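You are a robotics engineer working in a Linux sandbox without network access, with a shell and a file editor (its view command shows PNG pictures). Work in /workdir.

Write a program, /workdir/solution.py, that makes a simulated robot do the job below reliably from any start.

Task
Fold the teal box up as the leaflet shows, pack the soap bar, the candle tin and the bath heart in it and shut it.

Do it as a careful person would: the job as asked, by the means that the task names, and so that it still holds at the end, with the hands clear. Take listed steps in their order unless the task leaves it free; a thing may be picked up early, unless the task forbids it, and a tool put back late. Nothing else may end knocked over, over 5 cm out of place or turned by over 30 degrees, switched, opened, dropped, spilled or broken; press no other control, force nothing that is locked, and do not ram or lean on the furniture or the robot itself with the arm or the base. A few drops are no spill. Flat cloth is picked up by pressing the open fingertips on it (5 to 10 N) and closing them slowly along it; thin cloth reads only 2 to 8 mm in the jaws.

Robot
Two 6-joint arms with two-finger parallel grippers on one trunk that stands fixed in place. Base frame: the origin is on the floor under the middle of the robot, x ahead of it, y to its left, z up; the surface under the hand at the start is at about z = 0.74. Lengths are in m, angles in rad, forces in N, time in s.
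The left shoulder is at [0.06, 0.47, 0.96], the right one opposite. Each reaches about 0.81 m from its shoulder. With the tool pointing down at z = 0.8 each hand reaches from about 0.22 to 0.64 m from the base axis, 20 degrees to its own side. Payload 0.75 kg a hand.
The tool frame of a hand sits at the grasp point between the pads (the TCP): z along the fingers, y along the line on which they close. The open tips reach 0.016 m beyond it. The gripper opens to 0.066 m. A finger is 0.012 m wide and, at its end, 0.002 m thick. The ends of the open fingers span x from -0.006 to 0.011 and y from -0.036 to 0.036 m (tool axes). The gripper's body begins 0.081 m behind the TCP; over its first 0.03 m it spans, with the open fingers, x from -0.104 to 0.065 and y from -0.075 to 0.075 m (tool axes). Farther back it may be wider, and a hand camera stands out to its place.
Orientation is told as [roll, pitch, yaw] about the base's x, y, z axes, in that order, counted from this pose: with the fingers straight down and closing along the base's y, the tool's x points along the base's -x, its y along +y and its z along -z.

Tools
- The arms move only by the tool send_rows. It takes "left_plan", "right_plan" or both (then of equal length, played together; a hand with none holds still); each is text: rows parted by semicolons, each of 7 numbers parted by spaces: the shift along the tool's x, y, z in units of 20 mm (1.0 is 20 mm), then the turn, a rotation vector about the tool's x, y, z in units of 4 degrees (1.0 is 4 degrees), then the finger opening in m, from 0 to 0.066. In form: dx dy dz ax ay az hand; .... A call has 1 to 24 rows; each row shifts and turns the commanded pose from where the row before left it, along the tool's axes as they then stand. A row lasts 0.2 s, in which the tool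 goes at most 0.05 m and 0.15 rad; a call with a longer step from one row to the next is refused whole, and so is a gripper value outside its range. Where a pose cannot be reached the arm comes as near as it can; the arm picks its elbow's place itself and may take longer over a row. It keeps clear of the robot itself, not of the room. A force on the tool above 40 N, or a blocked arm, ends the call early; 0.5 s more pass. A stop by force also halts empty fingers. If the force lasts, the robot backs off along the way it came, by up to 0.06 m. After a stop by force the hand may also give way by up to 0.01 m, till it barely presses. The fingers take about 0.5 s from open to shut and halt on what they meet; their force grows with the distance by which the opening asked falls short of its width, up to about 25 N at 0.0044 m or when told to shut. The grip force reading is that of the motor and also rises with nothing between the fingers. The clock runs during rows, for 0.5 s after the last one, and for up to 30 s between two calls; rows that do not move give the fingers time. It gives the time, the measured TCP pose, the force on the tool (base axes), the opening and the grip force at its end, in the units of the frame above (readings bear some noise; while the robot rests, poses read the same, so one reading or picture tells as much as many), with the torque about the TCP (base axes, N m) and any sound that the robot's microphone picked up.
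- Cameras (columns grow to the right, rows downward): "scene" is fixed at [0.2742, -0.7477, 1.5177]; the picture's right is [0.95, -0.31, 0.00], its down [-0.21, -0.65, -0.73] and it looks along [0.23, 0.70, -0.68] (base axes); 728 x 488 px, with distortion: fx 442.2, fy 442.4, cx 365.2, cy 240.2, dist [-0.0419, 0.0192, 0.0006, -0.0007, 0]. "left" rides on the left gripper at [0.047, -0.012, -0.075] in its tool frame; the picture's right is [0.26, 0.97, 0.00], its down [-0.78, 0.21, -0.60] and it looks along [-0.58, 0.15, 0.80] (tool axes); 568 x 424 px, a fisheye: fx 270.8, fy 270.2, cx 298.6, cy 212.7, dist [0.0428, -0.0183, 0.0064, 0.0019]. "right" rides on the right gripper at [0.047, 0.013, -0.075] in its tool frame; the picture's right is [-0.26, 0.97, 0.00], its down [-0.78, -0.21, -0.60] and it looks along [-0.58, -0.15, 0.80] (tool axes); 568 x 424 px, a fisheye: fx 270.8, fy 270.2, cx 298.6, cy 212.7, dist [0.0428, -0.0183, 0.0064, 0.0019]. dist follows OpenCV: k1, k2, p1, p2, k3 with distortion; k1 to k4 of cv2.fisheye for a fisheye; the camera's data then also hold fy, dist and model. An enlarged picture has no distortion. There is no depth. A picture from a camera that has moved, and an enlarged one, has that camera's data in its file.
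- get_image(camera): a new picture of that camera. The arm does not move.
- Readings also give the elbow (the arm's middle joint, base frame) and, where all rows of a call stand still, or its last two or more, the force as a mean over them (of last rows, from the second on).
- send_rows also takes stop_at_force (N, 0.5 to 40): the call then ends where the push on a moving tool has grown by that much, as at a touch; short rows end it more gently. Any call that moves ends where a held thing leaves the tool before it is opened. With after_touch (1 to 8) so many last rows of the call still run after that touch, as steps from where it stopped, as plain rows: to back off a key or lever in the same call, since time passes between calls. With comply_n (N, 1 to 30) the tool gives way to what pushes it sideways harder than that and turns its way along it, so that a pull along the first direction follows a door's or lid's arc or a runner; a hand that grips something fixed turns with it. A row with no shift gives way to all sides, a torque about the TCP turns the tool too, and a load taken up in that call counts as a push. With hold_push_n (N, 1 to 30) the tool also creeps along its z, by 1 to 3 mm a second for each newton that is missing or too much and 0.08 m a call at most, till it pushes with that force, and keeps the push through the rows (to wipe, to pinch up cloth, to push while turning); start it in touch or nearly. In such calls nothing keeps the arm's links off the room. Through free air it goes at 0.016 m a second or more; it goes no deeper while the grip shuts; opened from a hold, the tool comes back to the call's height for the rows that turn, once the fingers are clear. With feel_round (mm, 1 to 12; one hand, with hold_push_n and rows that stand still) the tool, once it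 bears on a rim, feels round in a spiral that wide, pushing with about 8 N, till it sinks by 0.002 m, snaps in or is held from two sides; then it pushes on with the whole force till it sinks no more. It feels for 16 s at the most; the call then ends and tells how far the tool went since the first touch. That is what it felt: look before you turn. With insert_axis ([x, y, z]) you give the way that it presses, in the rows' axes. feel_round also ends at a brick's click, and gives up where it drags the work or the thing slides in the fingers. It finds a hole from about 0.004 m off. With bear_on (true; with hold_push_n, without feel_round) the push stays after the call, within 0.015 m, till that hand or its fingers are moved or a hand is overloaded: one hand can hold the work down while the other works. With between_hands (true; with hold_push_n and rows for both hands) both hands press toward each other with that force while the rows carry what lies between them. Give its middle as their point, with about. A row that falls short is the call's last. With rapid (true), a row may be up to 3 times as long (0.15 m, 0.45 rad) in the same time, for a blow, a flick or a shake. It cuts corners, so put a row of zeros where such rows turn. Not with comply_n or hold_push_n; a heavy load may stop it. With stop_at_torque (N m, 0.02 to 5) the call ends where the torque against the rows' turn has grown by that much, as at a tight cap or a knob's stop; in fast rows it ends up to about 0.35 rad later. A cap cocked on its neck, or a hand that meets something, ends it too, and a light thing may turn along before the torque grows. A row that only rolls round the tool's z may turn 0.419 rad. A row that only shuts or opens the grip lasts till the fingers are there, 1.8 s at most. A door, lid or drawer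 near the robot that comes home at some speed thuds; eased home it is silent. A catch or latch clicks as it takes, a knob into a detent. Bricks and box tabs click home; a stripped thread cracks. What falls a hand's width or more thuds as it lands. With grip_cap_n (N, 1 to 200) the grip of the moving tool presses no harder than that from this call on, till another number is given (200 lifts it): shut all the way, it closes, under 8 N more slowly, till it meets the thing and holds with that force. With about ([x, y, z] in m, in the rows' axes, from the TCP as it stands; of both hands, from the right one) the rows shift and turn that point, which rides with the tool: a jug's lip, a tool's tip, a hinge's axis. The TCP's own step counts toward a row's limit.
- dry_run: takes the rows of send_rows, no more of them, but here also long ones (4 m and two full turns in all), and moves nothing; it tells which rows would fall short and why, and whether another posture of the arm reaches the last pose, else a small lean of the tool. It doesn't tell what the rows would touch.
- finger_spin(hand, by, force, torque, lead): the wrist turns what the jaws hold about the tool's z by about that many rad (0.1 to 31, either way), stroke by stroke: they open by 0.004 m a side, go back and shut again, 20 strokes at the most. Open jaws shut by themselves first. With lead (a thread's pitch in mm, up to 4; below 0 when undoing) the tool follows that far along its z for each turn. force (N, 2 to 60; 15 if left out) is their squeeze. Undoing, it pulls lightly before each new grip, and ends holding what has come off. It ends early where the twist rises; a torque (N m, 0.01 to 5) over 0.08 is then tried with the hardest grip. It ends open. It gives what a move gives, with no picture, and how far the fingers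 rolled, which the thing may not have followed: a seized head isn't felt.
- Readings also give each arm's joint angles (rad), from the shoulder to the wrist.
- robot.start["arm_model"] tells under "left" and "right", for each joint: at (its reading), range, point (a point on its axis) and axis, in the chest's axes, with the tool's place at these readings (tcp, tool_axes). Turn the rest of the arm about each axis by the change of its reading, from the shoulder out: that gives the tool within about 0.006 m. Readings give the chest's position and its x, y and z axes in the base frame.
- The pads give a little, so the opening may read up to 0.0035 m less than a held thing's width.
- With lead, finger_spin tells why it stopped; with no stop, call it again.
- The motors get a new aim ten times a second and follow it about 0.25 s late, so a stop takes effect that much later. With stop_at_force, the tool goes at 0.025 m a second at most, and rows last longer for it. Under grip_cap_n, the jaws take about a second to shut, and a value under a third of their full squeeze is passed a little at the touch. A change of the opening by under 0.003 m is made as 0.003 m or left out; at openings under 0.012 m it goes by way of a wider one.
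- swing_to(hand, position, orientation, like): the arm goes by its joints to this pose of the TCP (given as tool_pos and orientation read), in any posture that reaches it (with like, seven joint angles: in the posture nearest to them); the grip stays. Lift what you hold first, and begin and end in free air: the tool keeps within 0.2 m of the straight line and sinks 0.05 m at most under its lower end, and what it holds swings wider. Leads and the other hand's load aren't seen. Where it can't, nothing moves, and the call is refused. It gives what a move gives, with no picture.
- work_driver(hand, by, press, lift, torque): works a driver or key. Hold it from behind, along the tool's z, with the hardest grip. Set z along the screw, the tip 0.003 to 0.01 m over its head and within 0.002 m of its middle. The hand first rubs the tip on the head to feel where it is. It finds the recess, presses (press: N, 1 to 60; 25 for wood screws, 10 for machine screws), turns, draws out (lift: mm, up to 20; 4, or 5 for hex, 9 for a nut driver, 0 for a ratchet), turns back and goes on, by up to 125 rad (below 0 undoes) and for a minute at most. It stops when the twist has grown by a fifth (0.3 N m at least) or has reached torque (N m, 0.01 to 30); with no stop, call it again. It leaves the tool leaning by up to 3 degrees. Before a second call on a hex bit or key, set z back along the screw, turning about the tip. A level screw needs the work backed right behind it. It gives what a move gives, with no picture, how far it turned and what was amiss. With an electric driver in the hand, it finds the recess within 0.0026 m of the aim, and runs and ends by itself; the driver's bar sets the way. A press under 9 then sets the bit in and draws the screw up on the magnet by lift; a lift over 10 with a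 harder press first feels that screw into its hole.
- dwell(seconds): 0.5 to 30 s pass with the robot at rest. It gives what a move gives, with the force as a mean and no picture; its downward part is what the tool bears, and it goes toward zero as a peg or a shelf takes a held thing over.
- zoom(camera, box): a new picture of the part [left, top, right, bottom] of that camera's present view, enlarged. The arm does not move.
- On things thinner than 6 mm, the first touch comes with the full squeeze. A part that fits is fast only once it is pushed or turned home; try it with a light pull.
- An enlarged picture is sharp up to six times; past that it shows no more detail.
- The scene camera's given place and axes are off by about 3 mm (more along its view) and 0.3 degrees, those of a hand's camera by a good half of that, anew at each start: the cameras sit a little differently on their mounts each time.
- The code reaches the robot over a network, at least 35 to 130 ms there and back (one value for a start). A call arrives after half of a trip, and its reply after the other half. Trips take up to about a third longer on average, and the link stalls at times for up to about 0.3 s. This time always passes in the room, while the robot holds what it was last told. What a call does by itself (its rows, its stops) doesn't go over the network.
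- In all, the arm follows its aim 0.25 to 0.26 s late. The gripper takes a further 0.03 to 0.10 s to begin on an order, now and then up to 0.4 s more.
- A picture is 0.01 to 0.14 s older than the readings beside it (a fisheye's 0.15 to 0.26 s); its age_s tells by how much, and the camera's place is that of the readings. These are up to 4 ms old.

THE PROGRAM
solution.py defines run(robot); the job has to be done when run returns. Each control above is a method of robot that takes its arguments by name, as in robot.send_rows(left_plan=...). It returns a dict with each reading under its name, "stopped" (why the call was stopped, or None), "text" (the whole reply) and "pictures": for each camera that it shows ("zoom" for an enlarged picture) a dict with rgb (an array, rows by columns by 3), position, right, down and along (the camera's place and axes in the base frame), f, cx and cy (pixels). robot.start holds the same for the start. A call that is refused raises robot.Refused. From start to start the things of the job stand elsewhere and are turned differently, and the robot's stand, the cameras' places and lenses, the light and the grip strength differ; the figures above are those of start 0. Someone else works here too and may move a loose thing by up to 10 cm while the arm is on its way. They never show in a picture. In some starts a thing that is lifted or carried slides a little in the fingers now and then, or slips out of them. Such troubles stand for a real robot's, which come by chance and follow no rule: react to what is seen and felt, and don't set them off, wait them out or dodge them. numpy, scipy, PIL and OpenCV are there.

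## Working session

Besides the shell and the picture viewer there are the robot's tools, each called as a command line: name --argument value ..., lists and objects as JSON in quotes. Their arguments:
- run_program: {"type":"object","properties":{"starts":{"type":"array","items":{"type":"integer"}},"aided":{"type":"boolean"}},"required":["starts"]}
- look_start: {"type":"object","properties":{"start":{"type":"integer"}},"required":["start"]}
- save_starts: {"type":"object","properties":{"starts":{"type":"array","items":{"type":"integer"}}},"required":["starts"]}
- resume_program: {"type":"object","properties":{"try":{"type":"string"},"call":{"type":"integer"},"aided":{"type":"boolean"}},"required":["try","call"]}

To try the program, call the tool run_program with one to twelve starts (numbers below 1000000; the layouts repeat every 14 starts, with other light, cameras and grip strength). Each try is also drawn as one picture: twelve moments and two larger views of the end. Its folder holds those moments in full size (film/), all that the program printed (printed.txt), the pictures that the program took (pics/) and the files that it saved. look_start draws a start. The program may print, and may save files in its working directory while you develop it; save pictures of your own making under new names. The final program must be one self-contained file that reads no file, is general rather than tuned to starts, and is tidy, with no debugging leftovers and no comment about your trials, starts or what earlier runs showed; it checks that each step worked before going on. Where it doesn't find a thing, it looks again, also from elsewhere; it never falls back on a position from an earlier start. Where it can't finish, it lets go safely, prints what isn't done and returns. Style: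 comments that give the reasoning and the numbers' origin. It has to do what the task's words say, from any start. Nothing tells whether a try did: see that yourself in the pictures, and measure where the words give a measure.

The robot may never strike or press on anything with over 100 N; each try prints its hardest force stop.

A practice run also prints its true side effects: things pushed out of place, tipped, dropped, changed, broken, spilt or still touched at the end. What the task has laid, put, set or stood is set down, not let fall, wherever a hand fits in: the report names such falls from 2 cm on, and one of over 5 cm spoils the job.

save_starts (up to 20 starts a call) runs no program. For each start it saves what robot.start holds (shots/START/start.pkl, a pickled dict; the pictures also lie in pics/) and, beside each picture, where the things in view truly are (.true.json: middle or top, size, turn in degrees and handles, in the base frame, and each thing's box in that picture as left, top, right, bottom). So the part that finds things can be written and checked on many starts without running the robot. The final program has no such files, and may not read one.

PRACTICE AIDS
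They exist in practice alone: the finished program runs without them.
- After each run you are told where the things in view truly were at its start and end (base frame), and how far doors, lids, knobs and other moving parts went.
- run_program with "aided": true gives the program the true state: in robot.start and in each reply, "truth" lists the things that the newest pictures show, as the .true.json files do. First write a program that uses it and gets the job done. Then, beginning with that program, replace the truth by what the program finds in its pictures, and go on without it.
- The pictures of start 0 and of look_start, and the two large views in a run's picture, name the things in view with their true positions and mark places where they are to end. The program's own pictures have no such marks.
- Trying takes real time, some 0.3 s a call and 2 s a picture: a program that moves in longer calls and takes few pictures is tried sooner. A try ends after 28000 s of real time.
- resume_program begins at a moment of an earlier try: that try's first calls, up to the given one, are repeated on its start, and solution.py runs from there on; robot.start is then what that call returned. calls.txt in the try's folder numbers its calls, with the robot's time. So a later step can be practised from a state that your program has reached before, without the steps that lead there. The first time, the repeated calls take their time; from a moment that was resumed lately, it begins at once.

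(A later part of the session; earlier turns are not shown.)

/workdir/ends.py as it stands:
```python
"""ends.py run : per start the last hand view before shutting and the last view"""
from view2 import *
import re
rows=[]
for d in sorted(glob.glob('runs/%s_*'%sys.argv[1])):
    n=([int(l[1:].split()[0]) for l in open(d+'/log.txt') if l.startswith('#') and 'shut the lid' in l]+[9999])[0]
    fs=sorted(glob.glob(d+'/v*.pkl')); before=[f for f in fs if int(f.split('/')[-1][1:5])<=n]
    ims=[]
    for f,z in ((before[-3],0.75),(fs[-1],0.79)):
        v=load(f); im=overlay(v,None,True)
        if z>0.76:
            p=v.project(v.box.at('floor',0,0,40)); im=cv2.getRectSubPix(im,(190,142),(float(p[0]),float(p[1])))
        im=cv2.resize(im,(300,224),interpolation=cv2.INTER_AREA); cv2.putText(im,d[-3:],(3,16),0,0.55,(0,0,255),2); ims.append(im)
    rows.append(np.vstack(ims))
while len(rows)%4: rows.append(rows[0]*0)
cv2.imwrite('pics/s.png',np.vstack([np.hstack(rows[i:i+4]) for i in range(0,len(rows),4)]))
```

```bash
cd /workdir && cat runs/090_start200/log.txt | sed 's/(3[0-9][0-9],[-0-9]*,[-0-9.]*) w[0-9.]*\( e([^)]*)\)\?//' | cut -c1-130
```

```text
#353 pack the soap bar 
  look #374 829s  bath(539,353) candle(526,-404) soap(395,-13)
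#374 pack the candle tin 
   regrip w 26
  look #399 887s  bath(539,353) soap(395,-12)
#399 pack the candle tin find_gifts
PRINT #415 Backing off: a gift is not to be seen.
  look #419 917s 
#419 pack the candle tin lay_flat candle tin
   on edge (array([ 551., -376.]), -30)
  look #445 958s  bath(539,353) soap(396,-14) candle(546,-371)
#445 pack the candle tin 
  look #466 990s  bath(539,353) soap(395,-13) candle(330,-15)
#466 pack the bath heart 
   regrip w 21
  look #492 1049s  soap(395,-13) candle(330,-16)
#492 pack the bath heart find_gifts
  look #499 1055s  soap(395,-12) candle(330,-15) bath(424,360)
#499 pack the bath heart 
PRINT #501 Backing off: the bath heart is not where it was.
  look #506 1068s  soap(395,-13) candle(330,-16)
#506 pack the bath heart lay_flat bath heart
   on edge (array([401., 374.]), -40)
  look #532 1106s 
#532 pack the bath heart find_gifts
  look #539 1112s  soap(394,-13) candle(330,-16) bath(411,380)
#539 pack the bath heart 
  look #559 1146s  soap(395,-13) candle(330,-15) bath(351,48)
stopped on purpose
end #559 1146 s {'fold the sideL': 3, 'pack the bath heart': 3, ('pack the bath heart', 'preparing'): 3}
```

```bash
cd /workdir && sed -i 's/if max(self.count\[step.name\], self.count\[step.name, .preparing.\]) > 12:/if self.count[step.name] > 12 or self.count[step.name, '"'preparing'"'] > 16:/' new/f_job.py && grep -n "> 16" new/f_job.py && python3 build2.py final out=/tmp/fin.py && python3 lint.py && rm -rf new_091 && cp -r new new_091 && python3 build2.py && df -h /workdir | tail -1
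```

```text
134:        if self.box.lid_angle > 168:     # down to this angle the flap stays in the box
214:                if self.count[step.name] > 12 or self.count[step.name, 'preparing'] > 16:
unused run
2440 lines
/dev/vda        252G  8.1G   74G  10% /
```

run_program --starts '[211,212,214,215,216,217,218,219,220,221,222,227]'

```text
start 211: the program ran to its end; ended at 1208 s after 539 calls; force stops 0; side effects: none; picture: runs/091_start211/film.png
truly, at the start (base frame, m): teal box middle [0.387, 0.161, 0.741], turned -168.0 degrees; soap bar middle [0.552, 0.415, 0.752], turned 126.0 degrees; teal box inside top [0.387, 0.16, 0.743], turned -168.0 degrees; candle tin middle [0.442, -0.313, 0.753], turned 90.0 degrees; bath heart middle [0.461, 0.416, 0.751], turned -27.0 degrees; teal box right back ear middle [0.302, 0.024, 0.741], turned to 0.0 degrees (shut 90.0, open 0.0); teal box right lid wing middle [0.337, -0.088, 0.741], turned to 0.0 degrees (shut 90.0, open 0.0); teal box right side middle [0.277, 0.138, 0.741], turned to 0.0 degrees (shut 90.0, open 0.0); teal box back wall middle [0.412, 0.047, 0.741], turned to -0.0 degrees (shut 90.0, open 0.0); teal box inner wall middle [0.35, 0.332, 0.741], turned to 0.0 degrees (shut 90.0, open 0.0); teal box wall top middle [0.356, 0.304, 0.741], turned to -0.0 degrees (shut 90.0, open 0.0); teal box lid middle [0.436, -0.063, 0.741], turned to 0.0 degrees (shut 90.0, open 0.0); teal box front wall middle [0.362, 0.276, 0.741], turned to -0.0 degrees (shut 90.0, open 0.0); teal box left front ear middle [0.471, 0.3, 0.741], turned to -0.0 degrees (shut 90.0, open 0.0); teal box right front ear middle [0.253, 0.252, 0.741], turned to -0.0 degrees (shut 90.0, open 0.0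); teal box left back ear middle [0.521, 0.071, 0.741], turned to 0.0 degrees (shut 90.0, open 0.0)
truly, at the end (base frame, m): teal box wall top middle [0.389, 0.113, 0.792], turned to 93.9 degrees (shut 90.0, open 0.0); teal box front wall middle [0.389, 0.116, 0.767], turned to 89.5 degrees (shut 90.0, open 0.0); teal box lid flap middle [0.388, 0.104, 0.769], turned to 86.7 degrees (shut 90.0, open 0.0); teal box inner wall middle [0.388, 0.109, 0.767], turned to 85.3 degrees (shut 90.0, open 0.0); teal box lid middle [0.386, 0.017, 0.791], turned to 93.0 degrees (shut 90.0, open 0.0); teal box right side middle [0.3, 0.026, 0.767], turned to 89.7 degrees (shut 90.0, open 0.0); teal box left side middle [0.473, 0.022, 0.767], turned to 89.7 degrees (shut 90.0, open 0.0); teal box back wall middle [0.384, -0.069, 0.767], turned to 87.7 degrees (shut 90.0, open 0.0); leaflet middle [0.739, 0.031, 0.873], turned -78.0 degrees
truly, parts that move: teal box right back ear turns from 90 (shut) to 0 (open) degrees: 0 at the start, -60.4 to 172 on the way, 90.7 at the end; teal box right lid wing turns from 90 (shut) to 0 (open) degrees: 0 at the start, 0 to 164.7 on the way, 94.1 at the end; teal box right side turns from 90 (shut) to 0 (open) degrees: 0 at the start, 0 to 155.4 on the way, 89.7 at the end; teal box back wall turns from 90 (shut) to 0 (open) degrees: -0 at the start, -0.1 to 90.5 on the way, 87.7 at the end; teal box inner wall turns from 90 (shut) to 0 (open) degrees: 0 at the start, 0 to 108.3 on the way, 85.3 at the end; teal box wall top turns from 90 (shut) to 0 (open) degrees: -0 at the start, -0.4 to 93.9 on the way, 93.9 at the end; teal box lid turns from 90 (shut) to 0 (open) degrees: 0 at the start, -0.1 to 93 on the way, 93 at the end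; teal box front wall turns from 90 (shut) to 0 (open) degrees: -0 at the start, -0.1 to 91.1 on the way, 89.5 at the end
Backing off: the jaws missed the candle tin.
The box is folded, packed and shut.

start 212: the program ran to its end; ended at 1016 s after 457 calls; force stops 0; side effects: none; picture: runs/091_start212/film.png
truly, at the start (base frame, m): teal box middle [0.418, -0.001, 0.741], turned 170.0 degrees; soap bar middle [0.474, 0.287, 0.752], turned -82.0 degrees; teal box inside top [0.417, -0.003, 0.743], turned 170.0 degrees; candle tin middle [0.499, -0.473, 0.753], turned -91.0 degrees; bath heart middle [0.566, 0.275, 0.751], turned -69.0 degrees; teal box wall top middle [0.443, 0.143, 0.741], turned to -0.0 degrees (shut 90.0, open 0.0); teal box inner wall middle [0.448, 0.171, 0.741], turned to 0.0 degrees (shut 90.0, open 0.0); teal box right front ear middle [0.328, 0.134, 0.741], turned to -0.0 degrees (shut 90.0, open 0.0); teal box front wall middle [0.438, 0.114, 0.741], turned to -0.0 degrees (shut 90.0, open 0.0); teal box right back ear middle [0.287, -0.096, 0.741], turned to 0.0 degrees (shut 90.0, open 0.0); teal box right side middle [0.307, 0.019, 0.741], turned to 0.0 degrees (shut 90.0, open 0.0); teal box back wall middle [0.397, -0.117, 0.741], turned to -0.0 degrees (shut 90.0, open 0.0); teal box left front ear middle [0.549, 0.094, 0.741], turned to -0.0 degrees (shut 90.0, open 0.0); teal box right lid wing middle [0.276, -0.212, 0.741], turned to 0.0 degrees (shut 90.0, open 0.0); teal box lid middle [0.377, -0.227, 0.741], turned to 0.0 degrees (shut 90.0, open 0.0); teal box left side middle [0.528, -0.021, 0.741], turned to 0.0 degrees (shut 90.0, open 0.0)
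truly, at the end (base frame, m): teal box middle [0.375, 0.012, 0.741], turned 178.0 degrees; teal box wall top middle [0.378, 0.1, 0.792], turned to 94.2 degrees (shut 90.0, open 0.0); teal box front wall middle [0.378, 0.104, 0.767], turned to 89.5 degrees (shut 90.0, open 0.0); teal box lid flap middle [0.377, 0.092, 0.769], turned to 86.8 degrees (shut 90.0, open 0.0); teal box inner wall middle [0.377, 0.096, 0.767], turned to 85.0 degrees (shut 90.0, open 0.0); teal box lid middle [0.375, 0.005, 0.792], turned to 93.0 degrees (shut 90.0, open 0.0); teal box right side middle [0.289, 0.014, 0.767], turned to 90.3 degrees (shut 90.0, open 0.0); teal box left side middle [0.461, 0.009, 0.767], turned to 91.4 degrees (shut 90.0, open 0.0); teal box back wall middle [0.372, -0.081, 0.767], turned to 87.7 degrees (shut 90.0, open 0.0)
truly, parts that move: teal box wall top turns from 90 (shut) to 0 (open) degrees: -0 at the start, -0.3 to 98.2 on the way, 94.2 at the end; teal box inner wall turns from 90 (shut) to 0 (open) degrees: 0 at the start, 0 to 109.4 on the way, 85 at the end; teal box right front ear turns from 90 (shut) to 0 (open) degrees: -0 at the start, -69.5 to 172 on the way, 89.6 at the end; teal box front wall turns from 90 (shut) to 0 (open) degrees: -0 at the start, -0.2 to 90.7 on the way, 89.5 at the end; teal box right back ear turns from 90 (shut) to 0 (open) degrees: 0 at the start, -69.5 to 172 on the way, 90.5 at the end; teal box right side turns from 90 (shut) to 0 (open) degrees: 0 at the start, 0 to 158.1 on the way, 90.3 at the end; teal box back wall turns from 90 (shut) to 0 (open) degrees: -0 at the start, -1.2 to 90.5 on the way, 87.7 at the end; teal box left front ear turns from 90 (shut) to 0 (open) degrees: -0 at the start, -71.2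 to 166.2 on the way, 89.6 at the end
The box is folded, packed and shut.

start 214: the program ran to its end; ended at 1224 s after 540 calls; force stops 0; side effects: none; picture: runs/091_start214/film.png
truly, at the start (base frame, m): teal box middle [0.368, -0.004, 0.741], turned 178.0 degrees; soap bar middle [0.3, 0.245, 0.752], turned 112.0 degrees; teal box inside top [0.368, -0.006, 0.743], turned 178.0 degrees; candle tin middle [0.528, -0.404, 0.753], turned 135.0 degrees; bath heart middle [0.546, 0.358, 0.751], turned 119.0 degrees; teal box wall top middle [0.373, 0.142, 0.741], turned to -0.0 degrees (shut 90.0, open 0.0); teal box inner wall middle [0.374, 0.171, 0.741], turned to 0.0 degrees (shut 90.0, open 0.0); teal box front wall middle [0.372, 0.113, 0.741], turned to -0.0 degrees (shut 90.0, open 0.0); teal box right front ear middle [0.26, 0.117, 0.741], turned to -0.0 degrees (shut 90.0, open 0.0); teal box right side middle [0.256, 0.0, 0.741], turned to 0.0 degrees (shut 90.0, open 0.0); teal box left front ear middle [0.484, 0.11, 0.741], turned to -0.0 degrees (shut 90.0, open 0.0); teal box right back ear middle [0.252, -0.117, 0.741], turned to 0.0 degrees (shut 90.0, open 0.0); teal box back wall middle [0.364, -0.121, 0.741], turned to -0.0 degrees (shut 90.0, open 0.0); teal box left side middle [0.48, -0.008, 0.741], turned to 0.0 degrees (shut 90.0, open 0.0); teal box right lid wing middle [0.259, -0.233, 0.741], turned to 0.0 degrees (shut 90.0, open 0.0); teal box lid middle [0.361, -0.233, 0.741], turned to 0.0 degrees (shut 90.0, open 0.0)
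truly, at the end (base frame, m): teal box wall top middle [0.369, 0.125, 0.793], turned to 89.5 degrees (shut 90.0, open 0.0); teal box front wall middle [0.369, 0.128, 0.767], turned to 89.4 degrees (shut 90.0, open 0.0); teal box lid flap middle [0.369, 0.117, 0.77], turned to 88.2 degrees (shut 90.0, open 0.0); teal box inner wall middle [0.369, 0.121, 0.767], turned to 89.7 degrees (shut 90.0, open 0.0); teal box lid middle [0.369, 0.03, 0.792], turned to 91.7 degrees (shut 90.0, open 0.0); teal box right lid wing middle [0.288, 0.033, 0.772], turned to 93.6 degrees (shut 90.0, open 0.0); teal box right side middle [0.282, 0.036, 0.767], turned to 89.3 degrees (shut 90.0, open 0.0); teal box left side middle [0.456, 0.037, 0.767], turned to 89.3 degrees (shut 90.0, open 0.0); teal box back wall middle [0.369, -0.056, 0.767], turned to 88.7 degrees (shut 90.0, open 0.0); leaflet middle [0.695, -0.024, 0.873], turned -83.0 degrees
truly, parts that move: teal box wall top turns from 90 (shut) to 0 (open) degrees: -0 at the start, -0.3 to 90.1 on the way, 89.5 at the end; teal box inner wall turns from 90 (shut) to 0 (open) degrees: 0 at the start, 0 to 121 on the way, 89.7 at the end; teal box front wall turns from 90 (shut) to 0 (open) degrees: -0 at the start, -0.1 to 91.2 on the way, 89.4 at the end; teal box right front ear turns from 90 (shut) to 0 (open) degrees: -0 at the start, -61.9 to 172 on the way, 89.6 at the end; teal box right side turns from 90 (shut) to 0 (open) degrees: 0 at the start, 0 to 155.8 on the way, 89.3 at the end; teal box left front ear turns from 90 (shut) to 0 (open) degrees: -0 at the start, -27.9 to 170.1 on the way, 89.6 at the end; teal box right back ear turns from 90 (shut) to 0 (open) degrees: 0 at the start, -61.8 to 172 on the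 way, 92.2 at the end; teal box back wall turns from 90 (shut) to 0 (open) degrees: -0 at the start, -0.4 to 90.5 on the way, 88.7 at the end
Backing off: the jaws missed the soap bar.
The box is folded, packed and shut.

start 215: the program ran to its end; ended at 1303 s after 580 calls; force stops 0; side effects: none; picture: runs/091_start215/film.png
truly, at the start (base frame, m): teal box middle [0.282, 0.0, 0.741], turned 153.0 degrees; soap bar middle [0.231, 0.29, 0.752], turned -63.0 degrees; teal box inside top [0.281, -0.002, 0.743], turned 153.0 degrees; candle tin middle [0.378, -0.512, 0.753], turned 132.0 degrees; bath heart middle [0.402, 0.317, 0.751], turned 137.0 degrees; teal box left back ear middle [0.327, -0.155, 0.741], turned to 0.0 degrees (shut 90.0, open 0.0); teal box left side middle [0.381, -0.052, 0.741], turned to 0.0 degrees (shut 90.0, open 0.0); teal box left lid wing middle [0.265, -0.254, 0.741], turned to 0.0 degrees (shut 90.0, open 0.0); teal box back wall middle [0.227, -0.104, 0.741], turned to -0.0 degrees (shut 90.0, open 0.0); teal box lid middle [0.176, -0.204, 0.741], turned to 0.0 degrees (shut 90.0, open 0.0); teal box left front ear middle [0.435, 0.052, 0.741], turned to -0.0 degrees (shut 90.0, open 0.0); teal box right front ear middle [0.236, 0.156, 0.741], turned to -0.0 degrees (shut 90.0, open 0.0); teal box front wall middle [0.336, 0.104, 0.741], turned to -0.0 degrees (shut 90.0, open 0.0); teal box wall top middle [0.349, 0.129, 0.741], turned to -0.0 degrees (shut 90.0, open 0.0); teal box inner wall middle [0.362, 0.155, 0.741], turned to -0.0 degrees (shut 90.0, open 0.0); leaflet middle [0.62, 0.036, 0.873], turned -80.0 degrees
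truly, at the end (base frame, m): teal box wall top middle [0.341, 0.125, 0.792], turned to 90.7 degrees (shut 90.0, open 0.0); teal box front wall middle [0.34, 0.128, 0.767], turned to 89.4 degrees (shut 90.0, open 0.0); teal box lid flap middle [0.342, 0.117, 0.77], turned to 86.9 degrees (shut 90.0, open 0.0); teal box inner wall middle [0.341, 0.121, 0.767], turned to 88.5 degrees (shut 90.0, open 0.0); teal box lid middle [0.354, 0.03, 0.792], turned to 92.8 degrees (shut 90.0, open 0.0); teal box left side middle [0.439, 0.05, 0.767], turned to 89.3 degrees (shut 90.0, open 0.0); teal box right lid wing middle [0.273, 0.022, 0.772], turned to 91.8 degrees (shut 90.0, open 0.0); teal box right side middle [0.268, 0.025, 0.767], turned to 89.3 degrees (shut 90.0, open 0.0); teal box back wall middle [0.367, -0.054, 0.767], turned to 87.7 degrees (shut 90.0, open 0.0); leaflet middle [0.62, 0.036, 0.873], turned -80.0 degrees
truly, parts that move: teal box left back ear turns from 90 (shut) to 0 (open) degrees: 0 at the start, -27.9 to 172 on the way, 90.5 at the end; teal box left side turns from 90 (shut) to 0 (open) degrees: 0 at the start, 0 to 146.8 on the way, 89.3 at the end; teal box left lid wing turns from 90 (shut) to 0 (open) degrees: 0 at the start, -0.4 to 159.9 on the way, 88.9 at the end; teal box back wall turns from 90 (shut) to 0 (open) degrees: -0 at the start, -0.2 to 90.5 on the way, 87.7 at the end; teal box lid turns from 90 (shut) to 0 (open) degrees: 0 at the start, 0 to 92.8 on the way, 92.8 at the end; teal box left front ear turns from 90 (shut) to 0 (open) degrees: -0 at the start, -27.9 to 172 on the way, 89.6 at the end; teal box right front ear turns from 90 (shut) to 0 (open) degrees: -0 at the start, -45.9 to 172 on the way, 89.6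 at the end; teal box front wall turns from 90 (shut) to 0 (open) degrees: -0 at the start, -0.3 to 91.1 on the way, 89.4 at the end
The box is folded, packed and shut.

start 216: the program ran to its end; ended at 1077 s after 473 calls; force stops 0; side effects: none; picture: runs/091_start216/film.png
truly, at the start (base frame, m): teal box middle [0.327, 0.05, 0.741], turned 176.0 degrees; soap bar middle [0.234, 0.406, 0.752], turned -56.0 degrees; teal box inside top [0.327, 0.049, 0.743], turned 176.0 degrees; candle tin middle [0.408, -0.341, 0.753], turned 153.0 degrees; bath heart middle [0.516, 0.257, 0.751], turned -151.0 degrees; teal box back wall middle [0.318, -0.067, 0.741], turned to -0.0 degrees (shut 90.0, open 0.0); teal box left back ear middle [0.43, -0.074, 0.741], turned to 0.0 degrees (shut 90.0, open 0.0); teal box lid middle [0.311, -0.178, 0.741], turned to 0.0 degrees (shut 90.0, open 0.0); teal box left lid wing middle [0.412, -0.189, 0.741], turned to 0.0 degrees (shut 90.0, open 0.0); teal box right back ear middle [0.207, -0.058, 0.741], turned to 0.0 degrees (shut 90.0, open 0.0); teal box left side middle [0.439, 0.043, 0.741], turned to 0.0 degrees (shut 90.0, open 0.0); teal box right lid wing middle [0.209, -0.174, 0.741], turned to 0.0 degrees (shut 90.0, open 0.0); teal box right side middle [0.215, 0.058, 0.741], turned to 0.0 degrees (shut 90.0, open 0.0); teal box inner wall middle [0.339, 0.225, 0.741], turned to 0.0 degrees (shut 90.0, open 0.0); teal box lid flap middle [0.303, -0.285, 0.741], turned to 0.0 degrees (shut 90.0, open 0.0); teal box wall top middle [0.337, 0.196, 0.741], turned to -0.0 degrees (shut 90.0, open 0.0)
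truly, at the end (base frame, m): teal box wall top middle [0.39, 0.132, 0.792], turned to 94.2 degrees (shut 90.0, open 0.0); teal box front wall middle [0.39, 0.135, 0.767], turned to 89.5 degrees (shut 90.0, open 0.0); teal box lid flap middle [0.389, 0.124, 0.77], turned to 86.7 degrees (shut 90.0, open 0.0); teal box inner wall middle [0.39, 0.128, 0.767], turned to 85.0 degrees (shut 90.0, open 0.0); teal box lid middle [0.386, 0.037, 0.792], turned to 93.0 degrees (shut 90.0, open 0.0); teal box right lid wing middle [0.304, 0.043, 0.772], turned to 90.1 degrees (shut 90.0, open 0.0); teal box right side middle [0.3, 0.048, 0.767], turned to 90.5 degrees (shut 90.0, open 0.0); teal box left side middle [0.472, 0.04, 0.767], turned to 91.2 degrees (shut 90.0, open 0.0); teal box right back ear middle [0.324, -0.042, 0.767], turned to 90.1 degrees (shut 90.0, open 0.0); teal box back wall middle [0.382, -0.049, 0.767], turned to 87.6 degrees (shut 90.0, open 0.0)
truly, parts that move: teal box back wall turns from 90 (shut) to 0 (open) degrees: -0 at the start, -1.5 to 90.5 on the way, 87.6 at the end; teal box left back ear turns from 90 (shut) to 0 (open) degrees: 0 at the start, -74.6 to 172 on the way, 90.3 at the end; teal box lid turns from 90 (shut) to 0 (open) degrees: 0 at the start, -2.3 to 93 on the way, 93 at the end; teal box left lid wing turns from 90 (shut) to 0 (open) degrees: 0 at the start, 0 to 164.8 on the way, 90.8 at the end; teal box right back ear turns from 90 (shut) to 0 (open) degrees: 0 at the start, -71.8 to 172 on the way, 90.1 at the end; teal box left side turns from 90 (shut) to 0 (open) degrees: 0 at the start, 0 to 159.8 on the way, 91.2 at the end; teal box right lid wing turns from 90 (shut) to 0 (open) degrees: 0 at the start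, 0 to 163.7 on the way, 90.1 at the end; teal box right side turns from 90 (shut) to 0 (open) degrees: 0 at the start, 0 to 158.9 on the way, 90.5 at the end
The box is folded, packed and shut.

start 217: the program ran to its end; ended at 968 s after 455 calls; force stops 0; side effects: none; picture: runs/091_start217/film.png
truly, at the start (base frame, m): teal box middle [0.377, 0.031, 0.741], turned 171.0 degrees; soap bar middle [0.629, 0.256, 0.752], turned -62.0 degrees; teal box inside top [0.377, 0.03, 0.743], turned 171.0 degrees; candle tin middle [0.544, -0.276, 0.753], turned -43.0 degrees; bath heart middle [0.403, 0.335, 0.751], turned -8.0 degrees; teal box inner wall middle [0.404, 0.204, 0.741], turned to 0.0 degrees (shut 90.0, open 0.0); teal box back wall middle [0.36, -0.084, 0.741], turned to -0.0 degrees (shut 90.0, open 0.0); teal box wall top middle [0.4, 0.176, 0.741], turned to -0.0 degrees (shut 90.0, open 0.0); teal box right back ear middle [0.249, -0.067, 0.741], turned to 0.0 degrees (shut 90.0, open 0.0); teal box lid middle [0.343, -0.195, 0.741], turned to 0.0 degrees (shut 90.0, open 0.0); teal box front wall middle [0.395, 0.147, 0.741], turned to -0.0 degrees (shut 90.0, open 0.0); teal box right lid wing middle [0.241, -0.183, 0.741], turned to 0.0 degrees (shut 90.0, open 0.0); teal box left back ear middle [0.47, -0.101, 0.741], turned to 0.0 degrees (shut 90.0, open 0.0); teal box left front ear middle [0.506, 0.131, 0.741], turned to -0.0 degrees (shut 90.0, open 0.0); teal box left lid wing middle [0.443, -0.214, 0.741], turned to 0.0 degrees (shut 90.0, open 0.0); teal box right side middle [0.267, 0.048, 0.741], turned to 0.0 degrees (shut 90.0, open 0.0)
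truly, at the end (base frame, m): teal box wall top middle [0.372, 0.115, 0.792], turned to 94.0 degrees (shut 90.0, open 0.0); teal box front wall middle [0.372, 0.118, 0.767], turned to 89.5 degrees (shut 90.0, open 0.0); teal box lid flap middle [0.372, 0.106, 0.769], turned to 86.6 degrees (shut 90.0, open 0.0); teal box inner wall middle [0.372, 0.111, 0.767], turned to 85.1 degrees (shut 90.0, open 0.0); teal box lid middle [0.372, 0.019, 0.791], turned to 93.1 degrees (shut 90.0, open 0.0); teal box right lid wing middle [0.291, 0.022, 0.771], turned to 91.5 degrees (shut 90.0, open 0.0); teal box right side middle [0.286, 0.026, 0.767], turned to 90.1 degrees (shut 90.0, open 0.0); teal box left side middle [0.458, 0.026, 0.767], turned to 91.4 degrees (shut 90.0, open 0.0); teal box back wall middle [0.373, -0.067, 0.767], turned to 87.6 degrees (shut 90.0, open 0.0)
truly, parts that move: teal box inner wall turns from 90 (shut) to 0 (open) degrees: 0 at the start, 0 to 109.3 on the way, 85.1 at the end; teal box back wall turns from 90 (shut) to 0 (open) degrees: -0 at the start, -0.9 to 90.5 on the way, 87.6 at the end; teal box wall top turns from 90 (shut) to 0 (open) degrees: -0 at the start, -0 to 98.3 on the way, 94 at the end; teal box right back ear turns from 90 (shut) to 0 (open) degrees: 0 at the start, -60.6 to 172 on the way, 89.5 at the end; teal box lid turns from 90 (shut) to 0 (open) degrees: 0 at the start, 0 to 93.1 on the way, 93.1 at the end; teal box front wall turns from 90 (shut) to 0 (open) degrees: -0 at the start, -0.1 to 90.6 on the way, 89.5 at the end; teal box right lid wing turns from 90 (shut) to 0 (open) degrees: 0 at the start, -0.1 to 170.6 on the way, 91.5 at the end; teal box left back ear turns from 90 (shut) to 0 (open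) degrees: 0 at the start, -75.1 to 169.5 on the way, 89.5 at the end
Backing off: stopped in row 4 (left hand): the held thing left the tool; the commanded pose is now the measured one.
The box is folded, packed and shut.

start 218: the program ran to its end; ended at 1030 s after 476 calls; force stops 0; side effects: none; picture: runs/091_start218/film.png
truly, at the start (base frame, m): teal box middle [0.389, 0.11, 0.741], turned 174.0 degrees; soap bar middle [0.572, 0.121, 0.752], turned -113.0 degrees; teal box inside top [0.389, 0.108, 0.743], turned 174.0 degrees; candle tin middle [0.564, -0.203, 0.753], turned 83.0 degrees; bath heart middle [0.403, 0.371, 0.751], turned -23.0 degrees; teal box inner wall middle [0.408, 0.284, 0.741], turned to 0.0 degrees (shut 90.0, open 0.0); teal box lid middle [0.365, -0.118, 0.741], turned to 0.0 degrees (shut 90.0, open 0.0); teal box wall top middle [0.405, 0.255, 0.741], turned to -0.0 degrees (shut 90.0, open 0.0); teal box right lid wing middle [0.263, -0.111, 0.741], turned to 0.0 degrees (shut 90.0, open 0.0); teal box back wall middle [0.377, -0.007, 0.741], turned to -0.0 degrees (shut 90.0, open 0.0); teal box front wall middle [0.401, 0.227, 0.741], turned to -0.0 degrees (shut 90.0, open 0.0); teal box right back ear middle [0.265, 0.006, 0.741], turned to 0.0 degrees (shut 90.0, open 0.0); teal box left front ear middle [0.513, 0.215, 0.741], turned to -0.0 degrees (shut 90.0, open 0.0); teal box left lid wing middle [0.466, -0.132, 0.741], turned to 0.0 degrees (shut 90.0, open 0.0); teal box lid flap middle [0.354, -0.225, 0.741], turned to 0.0 degrees (shut 90.0, open 0.0); teal box left back ear middle [0.488, -0.018, 0.741], turned to 0.0 degrees (shut 90.0, open 0.0)
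truly, at the end (base frame, m): teal box wall top middle [0.388, 0.118, 0.792], turned to 94.3 degrees (shut 90.0, open 0.0); teal box lid flap middle [0.388, 0.11, 0.772], turned to 87.4 degrees (shut 90.0, open 0.0); teal box front wall middle [0.388, 0.122, 0.767], turned to 89.5 degrees (shut 90.0, open 0.0); teal box inner wall middle [0.388, 0.115, 0.767], turned to 84.9 degrees (shut 90.0, open 0.0); teal box lid middle [0.386, 0.023, 0.793], turned to 92.3 degrees (shut 90.0, open 0.0); teal box right side middle [0.3, 0.031, 0.767], turned to 90.3 degrees (shut 90.0, open 0.0); teal box left side middle [0.473, 0.028, 0.767], turned to 90.1 degrees (shut 90.0, open 0.0); teal box back wall middle [0.385, -0.063, 0.767], turned to 87.6 degrees (shut 90.0, open 0.0); leaflet middle [0.76, 0.143, 0.873], turned -88.0 degrees
truly, parts that move: teal box inner wall turns from 90 (shut) to 0 (open) degrees: 0 at the start, -0.1 to 109.2 on the way, 84.9 at the end; teal box lid turns from 90 (shut) to 0 (open) degrees: 0 at the start, 0 to 92.3 on the way, 92.3 at the end; teal box wall top turns from 90 (shut) to 0 (open) degrees: -0 at the start, -0.6 to 98 on the way, 94.3 at the end; teal box right lid wing turns from 90 (shut) to 0 (open) degrees: 0 at the start, -0.1 to 161.5 on the way, 92.9 at the end; teal box back wall turns from 90 (shut) to 0 (open) degrees: -0 at the start, -0.7 to 90.5 on the way, 87.6 at the end; teal box front wall turns from 90 (shut) to 0 (open) degrees: -0 at the start, -0.1 to 90.7 on the way, 89.5 at the end; teal box right back ear turns from 90 (shut) to 0 (open) degrees: 0 at the start, -72.2 to 172 on the way, 90.4 at the end; teal box left front ear turns from 90 (shut) to 0 (open) degrees: -0 at the start, -68.7 to 167.8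 on the way, 89.6 at the end
The box is folded, packed and shut.

start 219: the program ran to its end; ended at 1032 s after 465 calls; force stops 0; side effects: none; picture: runs/091_start219/film.png
truly, at the start (base frame, m): teal box middle [0.431, -0.029, 0.741], turned 168.0 degrees; soap bar middle [0.351, 0.316, 0.752], turned 31.0 degrees; teal box inside top [0.431, -0.031, 0.743], turned 168.0 degrees; candle tin middle [0.647, -0.351, 0.753], turned -170.0 degrees; bath heart middle [0.288, 0.165, 0.751], turned 108.0 degrees; teal box right front ear middle [0.346, 0.109, 0.741], turned to -0.0 degrees (shut 90.0, open 0.0); teal box right back ear middle [0.298, -0.12, 0.741], turned to 0.0 degrees (shut 90.0, open 0.0); teal box back wall middle [0.407, -0.144, 0.741], turned to -0.0 degrees (shut 90.0, open 0.0); teal box wall top middle [0.462, 0.114, 0.741], turned to -0.0 degrees (shut 90.0, open 0.0); teal box right lid wing middle [0.284, -0.236, 0.741], turned to 0.0 degrees (shut 90.0, open 0.0); teal box front wall middle [0.456, 0.085, 0.741], turned to -0.0 degrees (shut 90.0, open 0.0); teal box inner wall middle [0.468, 0.141, 0.741], turned to 0.0 degrees (shut 90.0, open 0.0); teal box right side middle [0.322, -0.006, 0.741], turned to 0.0 degrees (shut 90.0, open 0.0); teal box lid middle [0.384, -0.254, 0.741], turned to 0.0 degrees (shut 90.0, open 0.0); teal box left back ear middle [0.517, -0.167, 0.741], turned to 0.0 degrees (shut 90.0, open 0.0); teal box left lid wing middle [0.483, -0.278, 0.741], turned to 0.0 degrees (shut 90.0, open 0.0)
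truly, at the end (base frame, m): teal box wall top middle [0.383, 0.116, 0.792], turned to 94.2 degrees (shut 90.0, open 0.0); teal box front wall middle [0.383, 0.119, 0.767], turned to 89.5 degrees (shut 90.0, open 0.0); teal box lid flap middle [0.383, 0.108, 0.769], turned to 86.7 degrees (shut 90.0, open 0.0); teal box inner wall middle [0.383, 0.112, 0.767], turned to 85.0 degrees (shut 90.0, open 0.0); teal box lid middle [0.385, 0.02, 0.791], turned to 93.0 degrees (shut 90.0, open 0.0); teal box right lid wing middle [0.304, 0.022, 0.771], turned to 92.9 degrees (shut 90.0, open 0.0); teal box right side middle [0.299, 0.026, 0.767], turned to 90.4 degrees (shut 90.0, open 0.0); teal box left side middle [0.471, 0.029, 0.767], turned to 91.1 degrees (shut 90.0, open 0.0); teal box back wall middle [0.387, -0.065, 0.767], turned to 87.7 degrees (shut 90.0, open 0.0)
truly, parts that move: teal box right front ear turns from 90 (shut) to 0 (open) degrees: -0 at the start, -71.7 to 172 on the way, 89.6 at the end; teal box right back ear turns from 90 (shut) to 0 (open) degrees: 0 at the start, -71.7 to 172 on the way, 90.8 at the end; teal box back wall turns from 90 (shut) to 0 (open) degrees: -0 at the start, -0.1 to 90.5 on the way, 87.7 at the end; teal box wall top turns from 90 (shut) to 0 (open) degrees: -0 at the start, -0 to 97.8 on the way, 94.2 at the end; teal box right lid wing turns from 90 (shut) to 0 (open) degrees: 0 at the start, 0 to 167.7 on the way, 92.9 at the end; teal box front wall turns from 90 (shut) to 0 (open) degrees: -0 at the start, -0.1 to 90.8 on the way, 89.5 at the end; teal box inner wall turns from 90 (shut) to 0 (open) degrees: 0 at the start, 0 to 109 on the way, 85 at the end; teal box right side turns from 90 (shut) to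 0 (open) degrees: 0 at the start, 0 to 158.8 on the way, 90.4 at the end
Backing off: stopped in row 1 (right hand): the held thing left the tool; the commanded pose is now the measured one.
The box is folded, packed and shut.

start 220: the program ran to its end; ended at 1108 s after 498 calls; force stops 0; side effects: none; picture: runs/091_start220/film.png
truly, at the start (base frame, m): teal box middle [0.394, 0.065, 0.741], turned 162.0 degrees; soap bar middle [0.419, 0.335, 0.752], turned -4.0 degrees; teal box inside top [0.393, 0.063, 0.743], turned 162.0 degrees; candle tin middle [0.508, -0.422, 0.753], turned 4.0 degrees; bath heart middle [0.655, 0.305, 0.751], turned 59.0 degrees; teal box right back ear middle [0.251, -0.012, 0.741], turned to 0.0 degrees (shut 90.0, open 0.0); teal box back wall middle [0.358, -0.047, 0.741], turned to -0.0 degrees (shut 90.0, open 0.0); teal box right front ear middle [0.323, 0.211, 0.741], turned to -0.0 degrees (shut 90.0, open 0.0); teal box right lid wing middle [0.225, -0.125, 0.741], turned to 0.0 degrees (shut 90.0, open 0.0); teal box right side middle [0.287, 0.099, 0.741], turned to 0.0 degrees (shut 90.0, open 0.0); teal box lid middle [0.323, -0.153, 0.741], turned to 0.0 degrees (shut 90.0, open 0.0); teal box front wall middle [0.43, 0.177, 0.741], turned to -0.0 degrees (shut 90.0, open 0.0); teal box wall top middle [0.438, 0.204, 0.741], turned to -0.0 degrees (shut 90.0, open 0.0); teal box inner wall middle [0.447, 0.231, 0.741], turned to -0.0 degrees (shut 90.0, open 0.0); teal box left back ear middle [0.464, -0.081, 0.741], turned to 0.0 degrees (shut 90.0, open 0.0); teal box left lid wing middle [0.419, -0.188, 0.741], turned to 0.0 degrees (shut 90.0, open 0.0)
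truly, at the end (base frame, m): teal box middle [0.397, 0.03, 0.741], turned -178.0 degrees; teal box wall top middle [0.395, 0.118, 0.792], turned to 94.0 degrees (shut 90.0, open 0.0); teal box lid flap middle [0.395, 0.11, 0.775], turned to 88.2 degrees (shut 90.0, open 0.0); teal box front wall middle [0.395, 0.121, 0.767], turned to 89.5 degrees (shut 90.0, open 0.0); teal box lid middle [0.397, 0.023, 0.794], turned to 91.3 degrees (shut 90.0, open 0.0); teal box right lid wing middle [0.317, 0.024, 0.775], turned to 95.4 degrees (shut 90.0, open 0.0); teal box right side middle [0.311, 0.027, 0.767], turned to 91.4 degrees (shut 90.0, open 0.0); teal box left side middle [0.483, 0.032, 0.767], turned to 91.4 degrees (shut 90.0, open 0.0); teal box back wall middle [0.4, -0.063, 0.767], turned to 87.5 degrees (shut 90.0, open 0.0)
truly, parts that move: teal box right back ear turns from 90 (shut) to 0 (open) degrees: 0 at the start, -73.5 to 172 on the way, 90.9 at the end; teal box back wall turns from 90 (shut) to 0 (open) degrees: -0 at the start, -0.2 to 90.5 on the way, 87.5 at the end; teal box right front ear turns from 90 (shut) to 0 (open) degrees: -0 at the start, -73.6 to 172 on the way, 89.6 at the end; teal box right lid wing turns from 90 (shut) to 0 (open) degrees: 0 at the start, -0.2 to 166.4 on the way, 95.4 at the end; teal box right side turns from 90 (shut) to 0 (open) degrees: 0 at the start, 0 to 159.4 on the way, 91.4 at the end; teal box lid turns from 90 (shut) to 0 (open) degrees: 0 at the start, -0.1 to 91.3 on the way, 91.3 at the end; teal box front wall turns from 90 (shut) to 0 (open) degrees: -0 at the start, -0.1 to 90.9 on the way, 89.5 at the end; teal box wall top turns from 90 (shut) to 0 (open) degrees: -0 at the start, -0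 to 98.3 on the way, 94 at the end
The box is folded, packed and shut.

start 221: the program ran to its end; ended at 1137 s after 499 calls; force stops 0; side effects: none; picture: runs/091_start221/film.png
truly, at the start (base frame, m): teal box middle [0.44, -0.056, 0.741], turned -7.0 degrees; soap bar middle [0.328, 0.366, 0.752], turned -107.0 degrees; teal box inside top [0.441, -0.054, 0.743], turned -7.0 degrees; candle tin middle [0.587, -0.309, 0.753], turned 100.0 degrees; bath heart middle [0.482, 0.382, 0.751], turned 118.0 degrees; teal box lid flap middle [0.483, 0.278, 0.741], turned to 0.0 degrees (shut 90.0, open 0.0); teal box left lid wing middle [0.369, 0.188, 0.741], turned to 0.0 degrees (shut 90.0, open 0.0); teal box lid middle [0.469, 0.171, 0.741], turned to 0.0 degrees (shut 90.0, open 0.0); teal box right lid wing middle [0.571, 0.162, 0.741], turned to 0.0 degrees (shut 90.0, open 0.0); teal box left back ear middle [0.344, 0.074, 0.741], turned to 0.0 degrees (shut 90.0, open 0.0); teal box back wall middle [0.455, 0.06, 0.741], turned to -0.0 degrees (shut 90.0, open 0.0); teal box left front ear middle [0.314, -0.159, 0.741], turned to -0.0 degrees (shut 90.0, open 0.0); teal box left side middle [0.329, -0.042, 0.741], turned to 0.0 degrees (shut 90.0, open 0.0); teal box front wall middle [0.426, -0.172, 0.741], turned to -0.0 degrees (shut 90.0, open 0.0); teal box wall top middle [0.422, -0.201, 0.741], turned to -0.0 degrees (shut 90.0, open 0.0); teal box inner wall middle [0.418, -0.229, 0.741], turned to 0.0 degrees (shut 90.0, open 0.0)
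truly, at the end (base frame, m): teal box wall top middle [0.391, -0.126, 0.792], turned to 94.2 degrees (shut 90.0, open 0.0); teal box front wall middle [0.391, -0.13, 0.767], turned to 89.5 degrees (shut 90.0, open 0.0); teal box lid flap middle [0.391, -0.118, 0.769], turned to 86.8 degrees (shut 90.0, open 0.0); teal box inner wall middle [0.391, -0.123, 0.767], turned to 85.0 degrees (shut 90.0, open 0.0); teal box lid middle [0.397, -0.031, 0.792], turned to 93.0 degrees (shut 90.0, open 0.0); teal box left side middle [0.31, -0.033, 0.767], turned to 91.3 degrees (shut 90.0, open 0.0); teal box right side middle [0.482, -0.043, 0.767], turned to 91.4 degrees (shut 90.0, open 0.0); teal box back wall middle [0.402, 0.054, 0.767], turned to 87.7 degrees (shut 90.0, open 0.0)
truly, parts that move: teal box lid flap turns from 90 (shut) to 0 (open) degrees: 0 at the start, -22.5 to 122.1 on the way, 86.8 at the end; teal box left lid wing turns from 90 (shut) to 0 (open) degrees: 0 at the start, 0 to 172 on the way, 95.3 at the end; teal box lid turns from 90 (shut) to 0 (open) degrees: 0 at the start, -0.1 to 93 on the way, 93 at the end; teal box right lid wing turns from 90 (shut) to 0 (open) degrees: 0 at the start, 0 to 172 on the way, 95.7 at the end; teal box left back ear turns from 90 (shut) to 0 (open) degrees: 0 at the start, -70.9 to 172 on the way, 91.4 at the end; teal box back wall turns from 90 (shut) to 0 (open) degrees: -0 at the start, -1 to 90.5 on the way, 87.7 at the end; teal box left front ear turns from 90 (shut) to 0 (open) degrees: -0 at the start, -70.9 to 172 on the way, 89.6 at the end; teal box left side turns from 90 (shut) to 0 (open) degrees: 0 at the start, 0 to 158.6 on the way, 91.3 at the end
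The box is folded, packed and shut.

start 222: the program ran to its end; ended at 1000 s after 468 calls; force stops 0; side effects: none; picture: runs/091_start222/film.png
truly, at the start (base frame, m): teal box middle [0.411, -0.077, 0.741], turned 168.0 degrees; soap bar middle [0.59, 0.301, 0.752], turned -109.0 degrees; teal box inside top [0.411, -0.079, 0.743], turned 168.0 degrees; candle tin middle [0.51, -0.482, 0.753], turned -84.0 degrees; bath heart middle [0.245, 0.162, 0.751], turned -169.0 degrees; teal box right front ear middle [0.326, 0.061, 0.741], turned to -0.0 degrees (shut 90.0, open 0.0); teal box wall top middle [0.442, 0.066, 0.741], turned to -0.0 degrees (shut 90.0, open 0.0); teal box front wall middle [0.436, 0.037, 0.741], turned to -0.0 degrees (shut 90.0, open 0.0); teal box inner wall middle [0.448, 0.093, 0.741], turned to 0.0 degrees (shut 90.0, open 0.0); teal box right back ear middle [0.277, -0.168, 0.741], turned to 0.0 degrees (shut 90.0, open 0.0); teal box back wall middle [0.387, -0.192, 0.741], turned to -0.0 degrees (shut 90.0, open 0.0); teal box right side middle [0.301, -0.054, 0.741], turned to 0.0 degrees (shut 90.0, open 0.0); teal box right lid wing middle [0.263, -0.283, 0.741], turned to 0.0 degrees (shut 90.0, open 0.0); teal box lid middle [0.363, -0.301, 0.741], turned to 0.0 degrees (shut 90.0, open 0.0); teal box left front ear middle [0.545, 0.014, 0.741], turned to -0.0 degrees (shut 90.0, open 0.0); teal box left back ear middle [0.496, -0.215, 0.741], turned to 0.0 degrees (shut 90.0, open 0.0)
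truly, at the end (base frame, m): teal box wall top middle [0.364, 0.116, 0.792], turned to 94.1 degrees (shut 90.0, open 0.0); teal box front wall middle [0.364, 0.119, 0.767], turned to 89.5 degrees (shut 90.0, open 0.0); teal box inner wall middle [0.364, 0.112, 0.767], turned to 85.1 degrees (shut 90.0, open 0.0); teal box lid flap middle [0.364, 0.108, 0.767], turned to 85.8 degrees (shut 90.0, open 0.0); teal box lid middle [0.368, 0.021, 0.79], turned to 93.9 degrees (shut 90.0, open 0.0); teal box right lid wing middle [0.285, 0.02, 0.77], turned to 88.4 degrees (shut 90.0, open 0.0); teal box right side middle [0.281, 0.024, 0.767], turned to 89.9 degrees (shut 90.0, open 0.0); teal box left side middle [0.453, 0.031, 0.767], turned to 91.5 degrees (shut 90.0, open 0.0); teal box back wall middle [0.372, -0.065, 0.767], turned to 87.6 degrees (shut 90.0, open 0.0)
truly, parts that move: teal box right front ear turns from 90 (shut) to 0 (open) degrees: -0 at the start, -56.3 to 172 on the way, 89.6 at the end; teal box wall top turns from 90 (shut) to 0 (open) degrees: -0 at the start, -0 to 98.2 on the way, 94.1 at the end; teal box front wall turns from 90 (shut) to 0 (open) degrees: -0 at the start, -0.1 to 90.8 on the way, 89.5 at the end; teal box inner wall turns from 90 (shut) to 0 (open) degrees: 0 at the start, 0 to 109.6 on the way, 85.1 at the end; teal box right back ear turns from 90 (shut) to 0 (open) degrees: 0 at the start, -56.2 to 172 on the way, 89.5 at the end; teal box back wall turns from 90 (shut) to 0 (open) degrees: -0 at the start, -0.2 to 90.5 on the way, 87.6 at the end; teal box right side turns from 90 (shut) to 0 (open) degrees: 0 at the start, 0 to 154.1 on the way, 89.9 at the end; teal box right lid wing turns from 90 (shut) to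 0 (open) degrees: 0 at the start, 0 to 160.9 on the way, 88.4 at the end
The box is folded, packed and shut.

start 227: the program ran to its end; ended at 1046 s after 476 calls; force stops 0; side effects: none; picture: runs/091_start227/film.png
truly, at the start (base frame, m): teal box middle [0.386, -0.167, 0.741], turned 14.0 degrees; soap bar middle [0.598, 0.287, 0.752], turned -10.0 degrees; teal box inside top [0.385, -0.165, 0.743], turned 14.0 degrees; candle tin middle [0.446, -0.468, 0.753], turned 71.0 degrees; bath heart middle [0.282, 0.26, 0.751], turned 35.0 degrees; teal box lid middle [0.329, 0.055, 0.741], turned to 0.0 degrees (shut 90.0, open 0.0); teal box lid flap middle [0.302, 0.159, 0.741], turned to 0.0 degrees (shut 90.0, open 0.0); teal box right lid wing middle [0.427, 0.084, 0.741], turned to 0.0 degrees (shut 90.0, open 0.0); teal box left lid wing middle [0.229, 0.033, 0.741], turned to 0.0 degrees (shut 90.0, open 0.0); teal box back wall middle [0.357, -0.053, 0.741], turned to -0.0 degrees (shut 90.0, open 0.0); teal box left side middle [0.277, -0.195, 0.741], turned to 0.0 degrees (shut 90.0, open 0.0); teal box front wall middle [0.415, -0.281, 0.741], turned to -0.0 degrees (shut 90.0, open 0.0); teal box left front ear middle [0.306, -0.309, 0.741], turned to -0.0 degrees (shut 90.0, open 0.0); teal box right back ear middle [0.465, -0.026, 0.741], turned to 0.0 degrees (shut 90.0, open 0.0); teal box wall top middle [0.422, -0.309, 0.741], turned to -0.0 degrees (shut 90.0, open 0.0); teal box inner wall middle [0.429, -0.336, 0.741], turned to 0.0 degrees (shut 90.0, open 0.0)
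truly, at the end (base frame, m): teal box wall top middle [0.379, -0.104, 0.792], turned to 93.8 degrees (shut 90.0, open 0.0); teal box front wall middle [0.379, -0.107, 0.767], turned to 89.5 degrees (shut 90.0, open 0.0); teal box lid flap middle [0.379, -0.095, 0.771], turned to 87.2 degrees (shut 90.0, open 0.0); teal box inner wall middle [0.379, -0.1, 0.767], turned to 85.4 degrees (shut 90.0, open 0.0); teal box lid middle [0.377, -0.008, 0.792], turned to 92.5 degrees (shut 90.0, open 0.0); teal box left lid wing middle [0.298, -0.013, 0.772], turned to 96.6 degrees (shut 90.0, open 0.0); teal box left side middle [0.291, -0.016, 0.767], turned to 89.8 degrees (shut 90.0, open 0.0); teal box right side middle [0.463, -0.014, 0.767], turned to 91.4 degrees (shut 90.0, open 0.0); teal box back wall middle [0.376, 0.078, 0.767], turned to 87.7 degrees (shut 90.0, open 0.0); leaflet middle [0.724, -0.01, 0.873], turned -90.0 degrees
truly, parts that move: teal box lid turns from 90 (shut) to 0 (open) degrees: 0 at the start, -0.3 to 92.5 on the way, 92.5 at the end; teal box lid flap turns from 90 (shut) to 0 (open) degrees: 0 at the start, -19.5 to 122.2 on the way, 87.2 at the end; teal box right lid wing turns from 90 (shut) to 0 (open) degrees: 0 at the start, -0.5 to 164 on the way, 93.2 at the end; teal box left lid wing turns from 90 (shut) to 0 (open) degrees: 0 at the start, -0.2 to 172 on the way, 96.6 at the end; teal box back wall turns from 90 (shut) to 0 (open) degrees: -0 at the start, -0.8 to 90.5 on the way, 87.7 at the end; teal box left side turns from 90 (shut) to 0 (open) degrees: 0 at the start, 0 to 157.2 on the way, 89.8 at the end; teal box front wall turns from 90 (shut) to 0 (open) degrees: -0 at the start, -0.1 to 90.8 on the way, 89.5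 at the end; teal box left front ear turns from 90 (shut) to 0 (open) degrees: -0 at the start, -66.4 to 172 on the way, 89.6 at the end
Backing off: stopped in row 4 (left hand): the held thing left the tool; the commanded pose is now the measured one.
The box is folded, packed and shut.
```

```bash
cd /workdir && ls && python3 ends.py 091 && awk 'length>120' new/*.py | head; wc -l new/*.py
```

```text
L
M
MM
S
an1.py
an2.py
an3.py
an4.py
build.py
build2.py
cal.pkl
dev2.py
ed.py
ends.py
exp
fake.py
fake2.py
fakeall.sh
final_081.py
fing.py
flatfit.py
hinges.py
lay.py
lay2.py
lib.py
lib2.py
lint.py
log.txt
moves.txt
new
new_062
new_068
new_077
new_080
new_081
new_085
new_088
new_091
ortho.py
pics
r1.py
r2.py
r3.py
r4.py
runs
sheet.py
shots
solution.py
src
start0
t1.py
t10.py
t11.py
t12.py
t13.py
t14.py
t15.py
t16.py
t17.py
t18.py
t19.py
t2.py
t20.py
t21.py
t22.py
t23.py
t24.py
t25.py
t26.py
t27.py
t28.py
t29.py
t3.py
t30.py
t31.py
t32.py
t33.py
t34.py
t4.py
t5.py
t6.py
t7.py
t8.py
t9.py
t_find.py
t_pry.py
t_pry2.py
t_soap.py
t_soap2.py
t_wr.py
tr.py
tt.py
view2.py
vv.py
x1.py
x2.py
x3.py
x_pry.py
   255 new/a_geometry.py
   207 new/b_motion.py
   566 new/c_vision.py
   302 new/d_planning.py
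   159 new/d_watching.py
   713 new/e_hands.py
   231 new/f_job.py
  2433 total
```

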